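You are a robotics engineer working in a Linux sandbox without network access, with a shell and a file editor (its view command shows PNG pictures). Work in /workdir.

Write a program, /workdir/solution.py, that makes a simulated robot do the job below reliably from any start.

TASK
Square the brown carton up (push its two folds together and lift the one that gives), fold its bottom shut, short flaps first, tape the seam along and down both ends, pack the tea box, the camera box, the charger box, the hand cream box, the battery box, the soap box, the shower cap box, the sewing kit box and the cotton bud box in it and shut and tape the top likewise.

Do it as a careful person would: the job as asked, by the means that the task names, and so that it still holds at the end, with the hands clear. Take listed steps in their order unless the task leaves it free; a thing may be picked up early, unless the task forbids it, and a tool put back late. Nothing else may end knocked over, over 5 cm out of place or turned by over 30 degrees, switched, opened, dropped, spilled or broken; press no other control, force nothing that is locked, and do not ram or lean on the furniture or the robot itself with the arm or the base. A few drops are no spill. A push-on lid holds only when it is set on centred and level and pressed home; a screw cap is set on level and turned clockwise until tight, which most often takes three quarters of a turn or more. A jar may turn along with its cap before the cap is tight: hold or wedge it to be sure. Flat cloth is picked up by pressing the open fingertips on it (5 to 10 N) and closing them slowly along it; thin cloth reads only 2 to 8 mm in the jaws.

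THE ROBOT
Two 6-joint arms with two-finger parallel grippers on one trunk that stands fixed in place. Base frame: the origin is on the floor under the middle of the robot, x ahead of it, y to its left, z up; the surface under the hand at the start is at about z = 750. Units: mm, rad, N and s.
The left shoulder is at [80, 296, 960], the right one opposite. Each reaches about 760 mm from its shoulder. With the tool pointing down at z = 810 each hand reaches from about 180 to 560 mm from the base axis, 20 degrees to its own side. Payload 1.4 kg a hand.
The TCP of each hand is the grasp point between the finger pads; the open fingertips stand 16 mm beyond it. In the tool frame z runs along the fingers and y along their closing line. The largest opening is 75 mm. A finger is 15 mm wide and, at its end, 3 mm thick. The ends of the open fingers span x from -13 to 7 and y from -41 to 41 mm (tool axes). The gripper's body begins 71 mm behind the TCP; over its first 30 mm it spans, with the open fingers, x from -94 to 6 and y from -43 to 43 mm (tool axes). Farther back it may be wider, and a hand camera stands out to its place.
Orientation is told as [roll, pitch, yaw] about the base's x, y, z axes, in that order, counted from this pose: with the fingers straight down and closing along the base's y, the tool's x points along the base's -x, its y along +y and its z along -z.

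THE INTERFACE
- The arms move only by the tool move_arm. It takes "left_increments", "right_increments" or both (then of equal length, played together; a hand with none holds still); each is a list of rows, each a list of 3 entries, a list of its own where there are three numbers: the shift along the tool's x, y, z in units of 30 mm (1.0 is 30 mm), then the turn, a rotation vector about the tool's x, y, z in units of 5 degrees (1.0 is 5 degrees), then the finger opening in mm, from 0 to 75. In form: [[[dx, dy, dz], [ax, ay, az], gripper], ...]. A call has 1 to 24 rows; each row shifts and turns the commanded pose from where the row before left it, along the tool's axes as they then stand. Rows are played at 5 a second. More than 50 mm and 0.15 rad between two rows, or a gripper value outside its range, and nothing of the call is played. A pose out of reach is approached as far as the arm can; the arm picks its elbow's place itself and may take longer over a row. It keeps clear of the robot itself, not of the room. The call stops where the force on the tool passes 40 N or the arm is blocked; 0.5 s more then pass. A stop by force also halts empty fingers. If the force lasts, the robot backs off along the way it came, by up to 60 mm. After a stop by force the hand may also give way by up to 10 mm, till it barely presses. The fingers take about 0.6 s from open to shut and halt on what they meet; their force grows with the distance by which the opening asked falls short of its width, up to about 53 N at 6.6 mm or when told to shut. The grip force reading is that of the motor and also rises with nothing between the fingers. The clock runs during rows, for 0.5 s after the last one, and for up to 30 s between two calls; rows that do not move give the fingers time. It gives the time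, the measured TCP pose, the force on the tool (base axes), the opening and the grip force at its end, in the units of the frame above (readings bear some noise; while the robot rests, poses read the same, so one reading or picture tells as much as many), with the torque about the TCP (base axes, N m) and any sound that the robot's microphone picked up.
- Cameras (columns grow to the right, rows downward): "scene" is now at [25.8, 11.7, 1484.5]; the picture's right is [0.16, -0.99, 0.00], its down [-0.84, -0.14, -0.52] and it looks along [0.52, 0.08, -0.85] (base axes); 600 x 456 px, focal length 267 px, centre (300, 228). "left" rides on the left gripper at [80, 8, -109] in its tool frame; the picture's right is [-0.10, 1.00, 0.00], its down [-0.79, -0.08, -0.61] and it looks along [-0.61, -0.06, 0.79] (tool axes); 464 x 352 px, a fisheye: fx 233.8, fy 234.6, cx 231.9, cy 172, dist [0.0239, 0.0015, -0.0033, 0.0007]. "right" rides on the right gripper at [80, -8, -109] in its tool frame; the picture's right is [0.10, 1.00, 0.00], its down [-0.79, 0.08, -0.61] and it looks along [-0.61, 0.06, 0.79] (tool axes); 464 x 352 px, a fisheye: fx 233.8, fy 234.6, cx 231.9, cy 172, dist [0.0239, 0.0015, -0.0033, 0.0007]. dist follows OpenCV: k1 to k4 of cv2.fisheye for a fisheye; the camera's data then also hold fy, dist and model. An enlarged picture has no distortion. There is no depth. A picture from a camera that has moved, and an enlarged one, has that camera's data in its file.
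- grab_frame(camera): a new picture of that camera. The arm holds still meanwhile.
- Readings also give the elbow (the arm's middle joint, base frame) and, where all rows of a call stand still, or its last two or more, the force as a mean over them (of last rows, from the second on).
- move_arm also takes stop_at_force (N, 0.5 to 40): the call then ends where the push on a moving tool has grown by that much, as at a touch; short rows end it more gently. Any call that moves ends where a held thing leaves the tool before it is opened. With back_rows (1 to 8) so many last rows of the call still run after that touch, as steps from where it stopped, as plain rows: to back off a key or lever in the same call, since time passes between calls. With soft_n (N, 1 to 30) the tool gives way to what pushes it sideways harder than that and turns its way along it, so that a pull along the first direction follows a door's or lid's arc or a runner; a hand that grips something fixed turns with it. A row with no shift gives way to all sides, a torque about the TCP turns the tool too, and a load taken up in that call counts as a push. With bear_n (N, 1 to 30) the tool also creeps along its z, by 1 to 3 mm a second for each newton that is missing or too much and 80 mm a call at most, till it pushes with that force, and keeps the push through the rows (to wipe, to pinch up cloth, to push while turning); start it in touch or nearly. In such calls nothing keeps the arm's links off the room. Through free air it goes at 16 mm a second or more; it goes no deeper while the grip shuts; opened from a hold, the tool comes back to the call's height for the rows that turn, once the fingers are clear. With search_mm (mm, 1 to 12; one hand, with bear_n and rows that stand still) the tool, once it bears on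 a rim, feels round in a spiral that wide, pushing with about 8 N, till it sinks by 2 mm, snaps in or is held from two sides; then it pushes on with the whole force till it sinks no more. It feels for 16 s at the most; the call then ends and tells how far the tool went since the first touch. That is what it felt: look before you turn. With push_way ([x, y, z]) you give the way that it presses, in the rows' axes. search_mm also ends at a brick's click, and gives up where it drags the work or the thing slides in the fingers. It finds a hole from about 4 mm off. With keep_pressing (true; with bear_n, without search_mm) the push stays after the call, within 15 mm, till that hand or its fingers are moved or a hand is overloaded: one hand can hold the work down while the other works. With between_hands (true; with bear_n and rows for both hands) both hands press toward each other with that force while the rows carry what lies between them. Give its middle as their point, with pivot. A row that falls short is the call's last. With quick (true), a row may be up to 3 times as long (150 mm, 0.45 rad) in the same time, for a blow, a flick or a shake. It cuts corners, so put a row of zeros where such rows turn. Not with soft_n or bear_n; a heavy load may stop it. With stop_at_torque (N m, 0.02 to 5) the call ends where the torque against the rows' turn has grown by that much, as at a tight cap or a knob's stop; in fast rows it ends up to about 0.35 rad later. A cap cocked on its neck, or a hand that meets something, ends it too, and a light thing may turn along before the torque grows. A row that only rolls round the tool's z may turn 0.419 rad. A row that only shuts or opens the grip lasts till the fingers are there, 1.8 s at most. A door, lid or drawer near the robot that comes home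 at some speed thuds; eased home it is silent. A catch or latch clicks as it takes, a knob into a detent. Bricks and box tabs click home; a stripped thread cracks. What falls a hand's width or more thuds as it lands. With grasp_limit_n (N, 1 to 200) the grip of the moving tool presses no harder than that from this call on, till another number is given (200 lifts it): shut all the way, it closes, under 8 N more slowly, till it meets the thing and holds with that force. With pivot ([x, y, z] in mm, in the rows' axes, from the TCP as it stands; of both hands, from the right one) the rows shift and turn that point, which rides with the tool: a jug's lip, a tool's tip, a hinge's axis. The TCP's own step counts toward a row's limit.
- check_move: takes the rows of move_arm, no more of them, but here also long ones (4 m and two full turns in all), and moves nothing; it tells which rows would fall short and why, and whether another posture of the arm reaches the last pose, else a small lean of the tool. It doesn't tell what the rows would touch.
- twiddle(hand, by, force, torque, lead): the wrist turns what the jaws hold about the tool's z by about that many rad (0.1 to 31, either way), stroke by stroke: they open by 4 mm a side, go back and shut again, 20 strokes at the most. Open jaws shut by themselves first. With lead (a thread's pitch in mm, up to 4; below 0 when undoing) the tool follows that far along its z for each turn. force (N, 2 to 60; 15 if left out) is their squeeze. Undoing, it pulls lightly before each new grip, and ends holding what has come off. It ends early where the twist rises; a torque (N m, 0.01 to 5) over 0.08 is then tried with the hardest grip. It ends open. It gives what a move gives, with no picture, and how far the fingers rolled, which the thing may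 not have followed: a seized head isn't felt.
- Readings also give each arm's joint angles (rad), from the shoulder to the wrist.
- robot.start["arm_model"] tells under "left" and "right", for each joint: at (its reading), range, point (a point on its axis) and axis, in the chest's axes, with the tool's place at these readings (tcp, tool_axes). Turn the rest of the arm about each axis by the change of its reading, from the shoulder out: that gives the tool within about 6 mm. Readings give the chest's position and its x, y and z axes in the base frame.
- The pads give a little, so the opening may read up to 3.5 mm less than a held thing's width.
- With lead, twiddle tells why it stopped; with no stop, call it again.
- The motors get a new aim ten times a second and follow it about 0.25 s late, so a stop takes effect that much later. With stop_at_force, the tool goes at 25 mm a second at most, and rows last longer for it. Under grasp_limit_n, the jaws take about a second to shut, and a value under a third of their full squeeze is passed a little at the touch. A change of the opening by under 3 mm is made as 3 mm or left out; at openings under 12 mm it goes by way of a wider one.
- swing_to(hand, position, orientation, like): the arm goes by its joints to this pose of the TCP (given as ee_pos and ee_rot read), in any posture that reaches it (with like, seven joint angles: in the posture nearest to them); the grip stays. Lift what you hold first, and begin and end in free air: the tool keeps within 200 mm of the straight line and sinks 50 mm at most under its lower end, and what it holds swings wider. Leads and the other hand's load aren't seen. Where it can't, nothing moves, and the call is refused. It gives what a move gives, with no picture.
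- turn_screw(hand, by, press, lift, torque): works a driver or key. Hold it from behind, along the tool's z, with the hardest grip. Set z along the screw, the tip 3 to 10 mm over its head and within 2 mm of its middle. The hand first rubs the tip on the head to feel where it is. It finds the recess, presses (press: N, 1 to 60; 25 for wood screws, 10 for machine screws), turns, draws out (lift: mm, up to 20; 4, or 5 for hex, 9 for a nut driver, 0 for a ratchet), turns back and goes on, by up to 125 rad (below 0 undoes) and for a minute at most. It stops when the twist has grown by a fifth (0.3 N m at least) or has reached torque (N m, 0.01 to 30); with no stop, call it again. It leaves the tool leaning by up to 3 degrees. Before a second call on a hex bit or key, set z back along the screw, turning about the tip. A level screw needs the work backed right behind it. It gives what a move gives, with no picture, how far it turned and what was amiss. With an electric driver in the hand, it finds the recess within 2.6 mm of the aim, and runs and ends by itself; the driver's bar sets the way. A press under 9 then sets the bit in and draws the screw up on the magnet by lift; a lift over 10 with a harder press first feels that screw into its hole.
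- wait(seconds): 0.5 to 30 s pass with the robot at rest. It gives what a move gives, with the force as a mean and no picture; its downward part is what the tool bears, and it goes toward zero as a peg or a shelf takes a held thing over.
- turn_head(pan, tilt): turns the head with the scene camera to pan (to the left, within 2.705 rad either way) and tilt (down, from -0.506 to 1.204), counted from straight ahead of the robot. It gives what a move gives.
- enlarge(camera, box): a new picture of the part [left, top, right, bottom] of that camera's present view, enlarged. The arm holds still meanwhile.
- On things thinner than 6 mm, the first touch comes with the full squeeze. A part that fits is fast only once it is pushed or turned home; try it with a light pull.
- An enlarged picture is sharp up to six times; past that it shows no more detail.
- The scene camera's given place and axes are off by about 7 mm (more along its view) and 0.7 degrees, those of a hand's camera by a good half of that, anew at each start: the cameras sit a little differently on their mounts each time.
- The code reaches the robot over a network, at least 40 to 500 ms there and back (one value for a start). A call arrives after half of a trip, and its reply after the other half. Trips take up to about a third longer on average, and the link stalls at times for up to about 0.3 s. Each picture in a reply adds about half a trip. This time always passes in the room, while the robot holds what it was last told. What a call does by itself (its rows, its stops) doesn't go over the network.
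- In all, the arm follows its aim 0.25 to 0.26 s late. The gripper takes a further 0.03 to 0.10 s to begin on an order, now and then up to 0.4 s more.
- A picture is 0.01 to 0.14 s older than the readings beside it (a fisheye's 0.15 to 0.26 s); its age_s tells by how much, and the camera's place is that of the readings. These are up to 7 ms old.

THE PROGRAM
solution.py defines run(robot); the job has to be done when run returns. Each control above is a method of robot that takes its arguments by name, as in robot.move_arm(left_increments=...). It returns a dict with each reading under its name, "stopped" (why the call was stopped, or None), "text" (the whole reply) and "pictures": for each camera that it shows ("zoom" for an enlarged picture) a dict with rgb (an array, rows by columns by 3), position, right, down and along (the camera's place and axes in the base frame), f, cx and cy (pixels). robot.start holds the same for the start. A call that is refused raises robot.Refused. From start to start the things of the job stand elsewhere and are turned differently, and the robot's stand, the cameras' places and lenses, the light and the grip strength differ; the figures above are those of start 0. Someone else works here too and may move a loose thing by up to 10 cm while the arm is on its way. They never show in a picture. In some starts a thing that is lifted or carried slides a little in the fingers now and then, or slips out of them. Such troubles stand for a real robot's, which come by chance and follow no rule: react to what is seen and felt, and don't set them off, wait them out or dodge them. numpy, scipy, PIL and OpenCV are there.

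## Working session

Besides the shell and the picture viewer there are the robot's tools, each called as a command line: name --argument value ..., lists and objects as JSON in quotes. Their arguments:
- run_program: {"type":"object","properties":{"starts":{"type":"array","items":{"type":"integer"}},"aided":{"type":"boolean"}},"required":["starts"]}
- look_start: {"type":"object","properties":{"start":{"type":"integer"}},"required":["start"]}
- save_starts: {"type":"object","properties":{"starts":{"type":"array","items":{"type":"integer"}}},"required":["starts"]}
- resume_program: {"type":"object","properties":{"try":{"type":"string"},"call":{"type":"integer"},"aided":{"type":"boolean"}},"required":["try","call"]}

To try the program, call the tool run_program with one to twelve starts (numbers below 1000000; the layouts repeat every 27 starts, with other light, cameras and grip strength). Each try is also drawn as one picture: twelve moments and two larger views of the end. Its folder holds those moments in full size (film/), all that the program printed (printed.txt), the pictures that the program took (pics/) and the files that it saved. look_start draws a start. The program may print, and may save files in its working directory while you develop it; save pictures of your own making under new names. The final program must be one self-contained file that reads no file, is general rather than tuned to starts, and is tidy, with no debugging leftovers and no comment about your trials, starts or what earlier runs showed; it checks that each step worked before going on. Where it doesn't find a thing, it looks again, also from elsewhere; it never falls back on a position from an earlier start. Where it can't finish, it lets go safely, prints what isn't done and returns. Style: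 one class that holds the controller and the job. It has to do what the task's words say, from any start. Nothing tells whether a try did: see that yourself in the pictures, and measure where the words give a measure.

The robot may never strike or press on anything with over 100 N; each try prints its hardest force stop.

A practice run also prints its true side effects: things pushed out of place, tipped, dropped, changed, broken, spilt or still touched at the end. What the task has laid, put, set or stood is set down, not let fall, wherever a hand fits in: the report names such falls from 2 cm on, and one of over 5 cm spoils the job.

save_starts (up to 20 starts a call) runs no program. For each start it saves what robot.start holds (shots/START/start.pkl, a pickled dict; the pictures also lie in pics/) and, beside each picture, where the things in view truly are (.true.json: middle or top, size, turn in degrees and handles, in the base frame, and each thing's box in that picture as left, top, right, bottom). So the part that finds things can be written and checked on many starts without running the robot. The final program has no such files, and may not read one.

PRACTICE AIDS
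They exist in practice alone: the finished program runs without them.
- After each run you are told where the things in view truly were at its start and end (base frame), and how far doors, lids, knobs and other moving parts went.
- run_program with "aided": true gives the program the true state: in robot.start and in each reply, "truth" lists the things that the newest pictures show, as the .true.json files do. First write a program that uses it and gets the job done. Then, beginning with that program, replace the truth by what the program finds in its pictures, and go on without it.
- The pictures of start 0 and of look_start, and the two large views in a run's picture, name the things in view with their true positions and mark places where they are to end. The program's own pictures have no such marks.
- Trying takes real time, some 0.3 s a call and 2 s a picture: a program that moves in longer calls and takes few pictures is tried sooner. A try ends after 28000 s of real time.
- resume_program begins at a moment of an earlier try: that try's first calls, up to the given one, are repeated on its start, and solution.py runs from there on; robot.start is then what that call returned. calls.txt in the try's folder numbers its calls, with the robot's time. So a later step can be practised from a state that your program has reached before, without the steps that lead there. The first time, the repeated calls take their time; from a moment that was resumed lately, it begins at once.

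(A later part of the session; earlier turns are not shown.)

View /workdir/tmp/a.png

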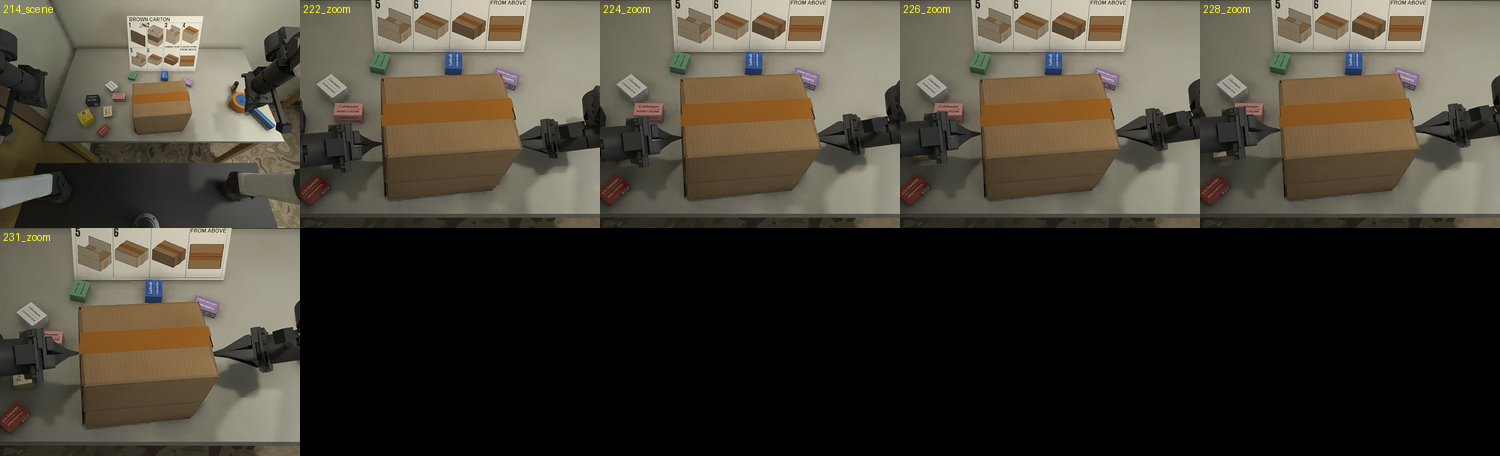

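```bash
cd /workdir && wc -l src/*.py dev/*.py
```

```text
  147 src/a_head.py
  171 src/b_motion.py
  291 src/d_job.py
  138 dev/base.py
   19 dev/body.py
  101 dev/d.py
    6 dev/e1.py
   33 dev/geo.py
   19 dev/gun.py
   31 dev/ik.py
   47 dev/kin.py
   77 dev/sq.py
   36 dev/vis.py
 1116 total
```

```bash
cd /workdir && cat src/a_head.py src/b_motion.py
```

```text
"""Square up a flat carton, tape its bottom, pack nine boxes in it and tape its top."""
import re

import cv2
import numpy as np
from scipy.optimize import least_squares
from scipy.spatial.transform import Rotation

LEFT, RIGHT = HANDS = ('left', 'right')
SIDE = {LEFT: 1, RIGHT: -1}
X, Y, Z = np.eye(3)
ZERO = np.zeros(3)

# The arms: link lengths, joint ranges, joint stiffness (N mm per rad) and frictional lag (rad).
UPPER, FORE, CRANK = 264.0, np.hypot(245, 60), np.arctan2(60, 245)
LOW = np.array([-2.58, -1.536, 0.035, -1.536, 0.035, -2.059])
HIGH = np.array([3.02, 2.059, 3.054, 1.536, 3.107, 2.059])
STIFFNESS = np.array([80, 80, 80, 10, 10, 10]) * 1000.0
LAG = np.radians([0.25, 0.66, 0.6, 0.55, 0.45, 0.43])
TIP = np.array([0, 0, 17.0])
ROLLER = np.array([187.0, 33, 0])
TABLE = 750.0


def vec(*parts):
    return np.array(parts, float)


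def unit(v):
    return v / np.linalg.norm(v, axis=-1, keepdims=True)


def norm(v):
    return np.linalg.norm(v, axis=-1)


def sin(degrees):
    return np.sin(np.radians(degrees))


def cos(degrees):
    return np.cos(np.radians(degrees))


def heading(degrees):
    return vec(cos(degrees), sin(degrees), 0)


def bearing(v):
    return np.degrees(np.arctan2(v[1], v[0]))


def wrap(degrees, period=360):
    return (degrees + period / 2) % period - period / 2


def turn(axis, degrees):
    cross = np.cross(np.eye(3), axis)
    return np.eye(3) + np.multiply.outer(sin(degrees), cross) + np.multiply.outer(1 - cos(degrees), cross @ cross)


def rotvec(R):
    return Rotation.from_matrix(R).as_rotvec()


def tool_axes(fingers, camera):
    """Tool axes from the way the fingers point and the side that the hand camera is on."""
    z = unit(fingers)
    x = unit(camera - z * (z @ camera))
    return np.c_[x, np.cross(z, x), z]


def arm_base(hand):
    return vec(60.2, 300 * SIDE[hand], 960.1)


def forward(hand, q):
    """Joint angles to TCP and tool axes."""
    q = np.moveaxis(np.asarray(q, float), -1, 0)
    side = SIDE[hand]
    swing, fore, pitch = -side * q[0], q[1] + q[2] - CRANK, q[1] + q[2] + q[3] - np.pi / 2
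    out = 20 + UPPER * np.sin(q[1]) + FORE * np.sin(fore) + 74 * np.cos(pitch)
    up = UPPER * np.cos(q[1]) + FORE * np.cos(fore) - 74 * np.sin(pitch)
    wrist = turn(Z, np.degrees(swing)) @ turn(Y, np.degrees(pitch)) @ turn(Z, side * (np.degrees(q[4]) - 90))
    R = wrist @ np.c_[-Z, Y, X] @ turn(Z, -side * np.degrees(q[5]))
    centre = arm_base(hand) + np.stack([out * np.cos(swing), out * np.sin(swing), up], -1)
    return centre + R @ vec(44, 0, 166.3), R


def inverse(hand, p, R):
    """TCP and tool axes to joint angles, with the margin to the nearest limit (below 0: out of reach)."""
    side = SIDE[hand]
    w = p - R @ vec(44, 0, 166.3) - arm_base(hand)
    swing = np.arctan2(w[..., 1], w[..., 0])
    c, s = np.cos(swing), np.sin(swing)
    (xr, xt, xz), (zr, zt, zz) = [(a[..., 0] * c + a[..., 1] * s, a[..., 1] * c - a[..., 0] * s, a[..., 2])
                                  for a in (R[..., 0], R[..., 2])]
    yaw, pitch = np.arcsin(np.clip(zt, -1, 1)), np.arctan2(-zz, zr)
    roll = np.arctan2(xt * np.cos(yaw) - (xr * np.cos(pitch) - xz * np.sin(pitch)) * np.sin(yaw),
                      -xr * np.sin(pitch) - xz * np.cos(pitch))
    out = np.hypot(w[..., 0], w[..., 1]) - 20 - 74 * np.cos(pitch)
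    up = w[..., 2] + 74 * np.sin(pitch)
    span = np.hypot(out, up)
    bend = np.arccos(np.clip((span ** 2 - UPPER ** 2 - FORE ** 2) / (2 * UPPER * FORE), -1, 1))
    shoulder = np.arctan2(out, up) - np.arctan2(FORE * np.sin(bend), UPPER + FORE * np.cos(bend))
    wrist = (pitch - shoulder - bend - CRANK + 1.5 * np.pi) % (2 * np.pi) - np.pi
    q = np.stack([-side * swing, shoulder, bend + CRANK, wrist, np.pi / 2 + side * yaw, -side * roll], -1)
    return q, np.minimum(np.minimum(q - LOW, HIGH - q).min(-1), (UPPER + FORE - span) / 100)


def give(hand, q, force, point):
    """How far the soft joints must be sent beyond q for the tool to exert a force at a point of it."""
    p, R = forward(hand, q[:, None] + np.r_[np.zeros((1, 6)), np.eye(6)] * 1e-4)
    at = p + R @ point
    return ((at[:, 1:] - at[:, :1]) * force[..., None, :]).sum(-1) / 1e-4 / STIFFNESS


_STEPS = np.arange(-72, 73, 6.0)
LEANS = np.stack(np.meshgrid(_STEPS, _STEPS, _STEPS), -1).reshape(-1, 3)
LEANS = LEANS[norm(LEANS) < 75]
LEAN_AXES = Rotation.from_rotvec(LEANS, degrees=True).as_matrix()


def within_reach(hand, points, R, cost=(1, 1, 1), margin=0.06):
    """R, turned as little as lets the fingertips reach all the points (cost weighs the tool's axes)."""
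    points = np.reshape(points, (-1, 1, 3))
    if inverse(hand, points[:, 0] - R @ TIP, np.broadcast_to(R, (len(points), 3, 3)))[1].min() >= margin:
        return R
    options = R @ LEAN_AXES
    room = inverse(hand, points - options @ TIP, options[None])[1].min(0)
    return options[np.argmin(norm(LEANS * cost) + 2000 * np.maximum(margin - room, 0))]


def way(p=None, R=None, grip=None, force=ZERO):
    """A waypoint of the TCP; None keeps what was. force is what the tool is to exert there."""
    return p, R, grip, force


def tip_way(p, R, grip=None, force=ZERO):
    return p - R @ TIP, R, grip, force


def loose_way(hand, p, R, grip=None):
    """A waypoint in free air: the tool may lean about its fingertips to get there."""
    return tip_way(p + R @ TIP, within_reach(hand, p + R @ TIP, R), grip)


class Packer:
    """The controller and the job. A step that cannot be done raises RuntimeError."""

    def __init__(self, robot):
        self.robot = robot
        self.reading = robot.start
        self.sounds = []
        self.offset = {hand: np.zeros(6) for hand in HANDS}
        self.trim = {hand: np.zeros(6) for hand in HANDS}
        self.drift = {hand: np.zeros(6) for hand in HANDS}
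        self.contact = {hand: TIP for hand in HANDS}
        self.load = {hand: (0.0, ZERO) for hand in HANDS}
        self.sent = {hand: self.read_pose(hand) for hand in HANDS}
        self.want = {hand: way(*self.pose(hand), min(75.0, self.opening(hand))) for hand in HANDS}

    # ---------------------------------------------------------------- readings

    def call(self, control, **arguments):
        reply = getattr(self.robot, control)(**arguments)
        if 'left_ee_pos' in reply:
            self.reading = reply
        self.sounds += [line for line in reply['text'].split('\n') if line.startswith('heard')]
        return reply

    def read_pose(self, hand):
        R = Rotation.from_euler('xyz', self.reading[hand + '_ee_rot']).as_matrix() @ np.diag([-1.0, 1, -1])
        return vec(*self.reading[hand + '_ee_pos']), R

    def joints(self, hand):
        return inverse(hand, *self.read_pose(hand))[0] + self.offset[hand]

    def pose(self, hand):
        return forward(hand, self.joints(hand))

    def opening(self, hand):
        return self.reading[hand + '_opening']

    # ---------------------------------------------------------------- motion

    def filled(self, hand, path):
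        ways = [self.want[hand]]
        for step in path if isinstance(path, list) else [path]:
            ways.append(tuple(old if new is None else new for old, new in zip(ways[-1], step)))
        return ways

    def move(self, step=30, by_joints=False, fragile=False, pressing=False, **paths):
        """Takes the hands through their waypoints together."""
        ways = {hand: self.filled(hand, path) for hand, path in paths.items()}
        rows = {hand: [] for hand in ways}
        for i in range(1, max(map(len, ways.values()))):
            legs = {hand: (w[min(i - 1, len(w) - 1)], w[min(i, len(w) - 1)]) for hand, w in ways.items()}
            count = 1
            for hand, (a, b) in legs.items():
                p, R = forward(hand, self.leg(hand, a, b, 16, by_joints))
                angle = norm(rotvec(R[1:] @ R[:-1].transpose(0, 2, 1))).max()
                count = max(count, 16 * norm(np.diff(p, axis=0)).max() / step, 16 * angle / min(0.13, step / 130),
                            norm(b[3] - a[3]) / 4, 4 * (abs(b[2] - a[2]) > 2))
            count = int(np.ceil(count - 0.01))
            for hand, (a, b) in legs.items():
                q = self.leg(hand, a, b, count, by_joints)
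                rows[hand] += [(q[k], b[2], a[3] + (b[3] - a[3]) * k / count) for k in range(1, count + 1)]
        self.play(rows, fragile, pressing)

    def swing(self, step=42, **paths):
        self.move(step, by_joints=True, **paths)

    @staticmethod
    def leg(hand, a, b, count, by_joints):
        share = np.linspace(0, 1, count + 1)[:, None]
        if by_joints:
            q, margin = inverse(hand, np.array([a[0], b[0]]), np.array([a[1], b[1]]))
            q = q[0] + share * (q[1] - q[0])
        else:
            R = a[1] @ Rotation.from_rotvec(share * rotvec(a[1].T @ b[1])).as_matrix()
            q, margin = inverse(hand, a[0] + share * (b[0] - a[0]), R)
        if margin[1:].min() < min(margin[0], 0) - 0.06:
            raise RuntimeError(f'the {hand} hand cannot reach {np.round(b[0])}')
        return np.clip(q, LOW, HIGH)

    def aims(self, hand, rows):
        """The poses to command for rows of (joints, grip, force), allowing for softness and friction."""
        q = np.array([row[0] for row in rows])
        weight, centre = self.load[hand]
        extra = give(hand, q, np.array([row[2] for row in rows]), self.contact[hand])
        extra += give(hand, q, weight * Z, centre) + self.trim[hand] - self.offset[hand]
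        last = inverse(hand, *self.want[hand][:2])[0]
        for i, now in enumerate(q):
            self.drift[hand] = np.clip(self.drift[hand] + (now - last) / 0.003, -1, 1)
            extra[i] += LAG * self.drift[hand]
            last = now
        return list(zip(*forward(hand, np.clip(q + extra, LOW + 0.003, HIGH - 0.003))))

    def play(self, rows, fragile, pressing):
        """Sends rows to the arms. A lost grip ends it only if fragile, a jolt only if not pressing."""
        total = len(next(iter(rows.values())))
        done = stops = 0
        while done < total:
            part = {hand: rows[hand][done:done + 20] for hand in rows}
            aims = {hand: self.aims(hand, part[hand]) for hand in part}
            steps, source = self.increments(aims, part)
            for first in range(0, len(source), 24):
                reply = self.call('move_arm', **{hand + '_increments': steps[hand][first:first + 24] for hand in part})
                short = re.findall(r'(left|right) hand out of reach.*?row (\d+).*?short by ([\d.]+) mm', reply['text'])
                halt = re.search(r'row (\d+)', reply['stopped'] or '')
                row = int(halt[1]) if halt else int(short[0][1]) if short else 24
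                last = source[min(first + row, len(source)) - 1]
                if short or reply['stopped']:
                    break
            for hand in part:
                q, grip, force = part[hand][last]
                self.want[hand] = (*forward(hand, q), grip, force)
                self.sent[hand] = aims[hand][last]
            done += last + 1
            if reply['stopped']:
                stops += 1
                self.sent = {hand: self.read_pose(hand) for hand in HANDS}
                harmless = not fragile if 'left the tool' in reply['stopped'] else pressing and 'force' in reply['stopped']
                if stops > 3 or not harmless:
                    self.halt(reply['stopped'].split(';')[0])
                for hand in HANDS:
                    rows.setdefault(hand, [(inverse(hand, *self.want[hand][:2])[0], *self.want[hand][2:])] * total)
                done -= 1
            elif short:
                for hand, _, _ in short:
                    extra = inverse(hand, *self.sent[hand])[0] - part[hand][last][0]
                    self.sent[hand] = forward(hand, self.joints(hand) + extra)
                if max(float(gap) for _, _, gap in short) > 25:
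                    self.halt('a hand could not get there')

    def halt(self, reason):
        for hand in HANDS:
            self.want[hand] = way(*self.pose(hand), self.want[hand][2])
        raise RuntimeError(reason)

    def increments(self, aims, rows):
        """Commanded poses as rows of move_arm, split where too long, and the pose that each row leads to."""
        steps, source, last = {hand: [] for hand in aims}, [], dict(self.sent)
        for i in range(len(next(iter(aims.values())))):
            gaps = {hand: (aims[hand][i][0] - last[hand][0], rotvec(last[hand][1].T @ aims[hand][i][1]))
                    for hand in aims}
            count = int(max(max(norm(shift) / 49, norm(spin) / 0.148) for shift, spin in gaps.values())) + 1
            source += [i] * count
            for hand, (shift, spin) in gaps.items():
                for k in range(count):
                    R = last[hand][1] @ Rotation.from_rotvec(spin * k / count).as_matrix()
                    steps[hand].append([(R.T @ shift / count / 30).tolist(),
                                        (np.degrees(spin) / count / 5).tolist(), float(rows[hand][i][1])])
                last[hand] = aims[hand][i]
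        return steps, source

    def settle(self, hand, tolerance=3.0):
        """Trims the command of a hand in free air until it reads where it is wanted."""
        for _ in range(3):
            p, R = self.pose(hand)
            if norm(p + R @ self.contact[hand] - self.want[hand][0] - self.want[hand][1] @ self.contact[hand]) < tolerance:
                return
            miss = inverse(hand, *self.want[hand][:2])[0] - self.joints(hand)
            self.trim[hand] = np.clip(self.trim[hand] + 0.9 * miss, -0.08, 0.08)
            self.move(**{hand: way()})

    def shifted(self, hand, shift, grip=None):
        return way(self.want[hand][0] + shift, None, grip)


    def withdrawn(self, hand, distance):
        p, R = self.want[hand][:2]
        return loose_way(hand, p - distance * R[:, 2], R)

    def relax(self):
        """Takes the strain out of both arms: they are to stay where they are."""
        self.move(**{hand: way(*self.pose(hand)) for hand in HANDS})
```

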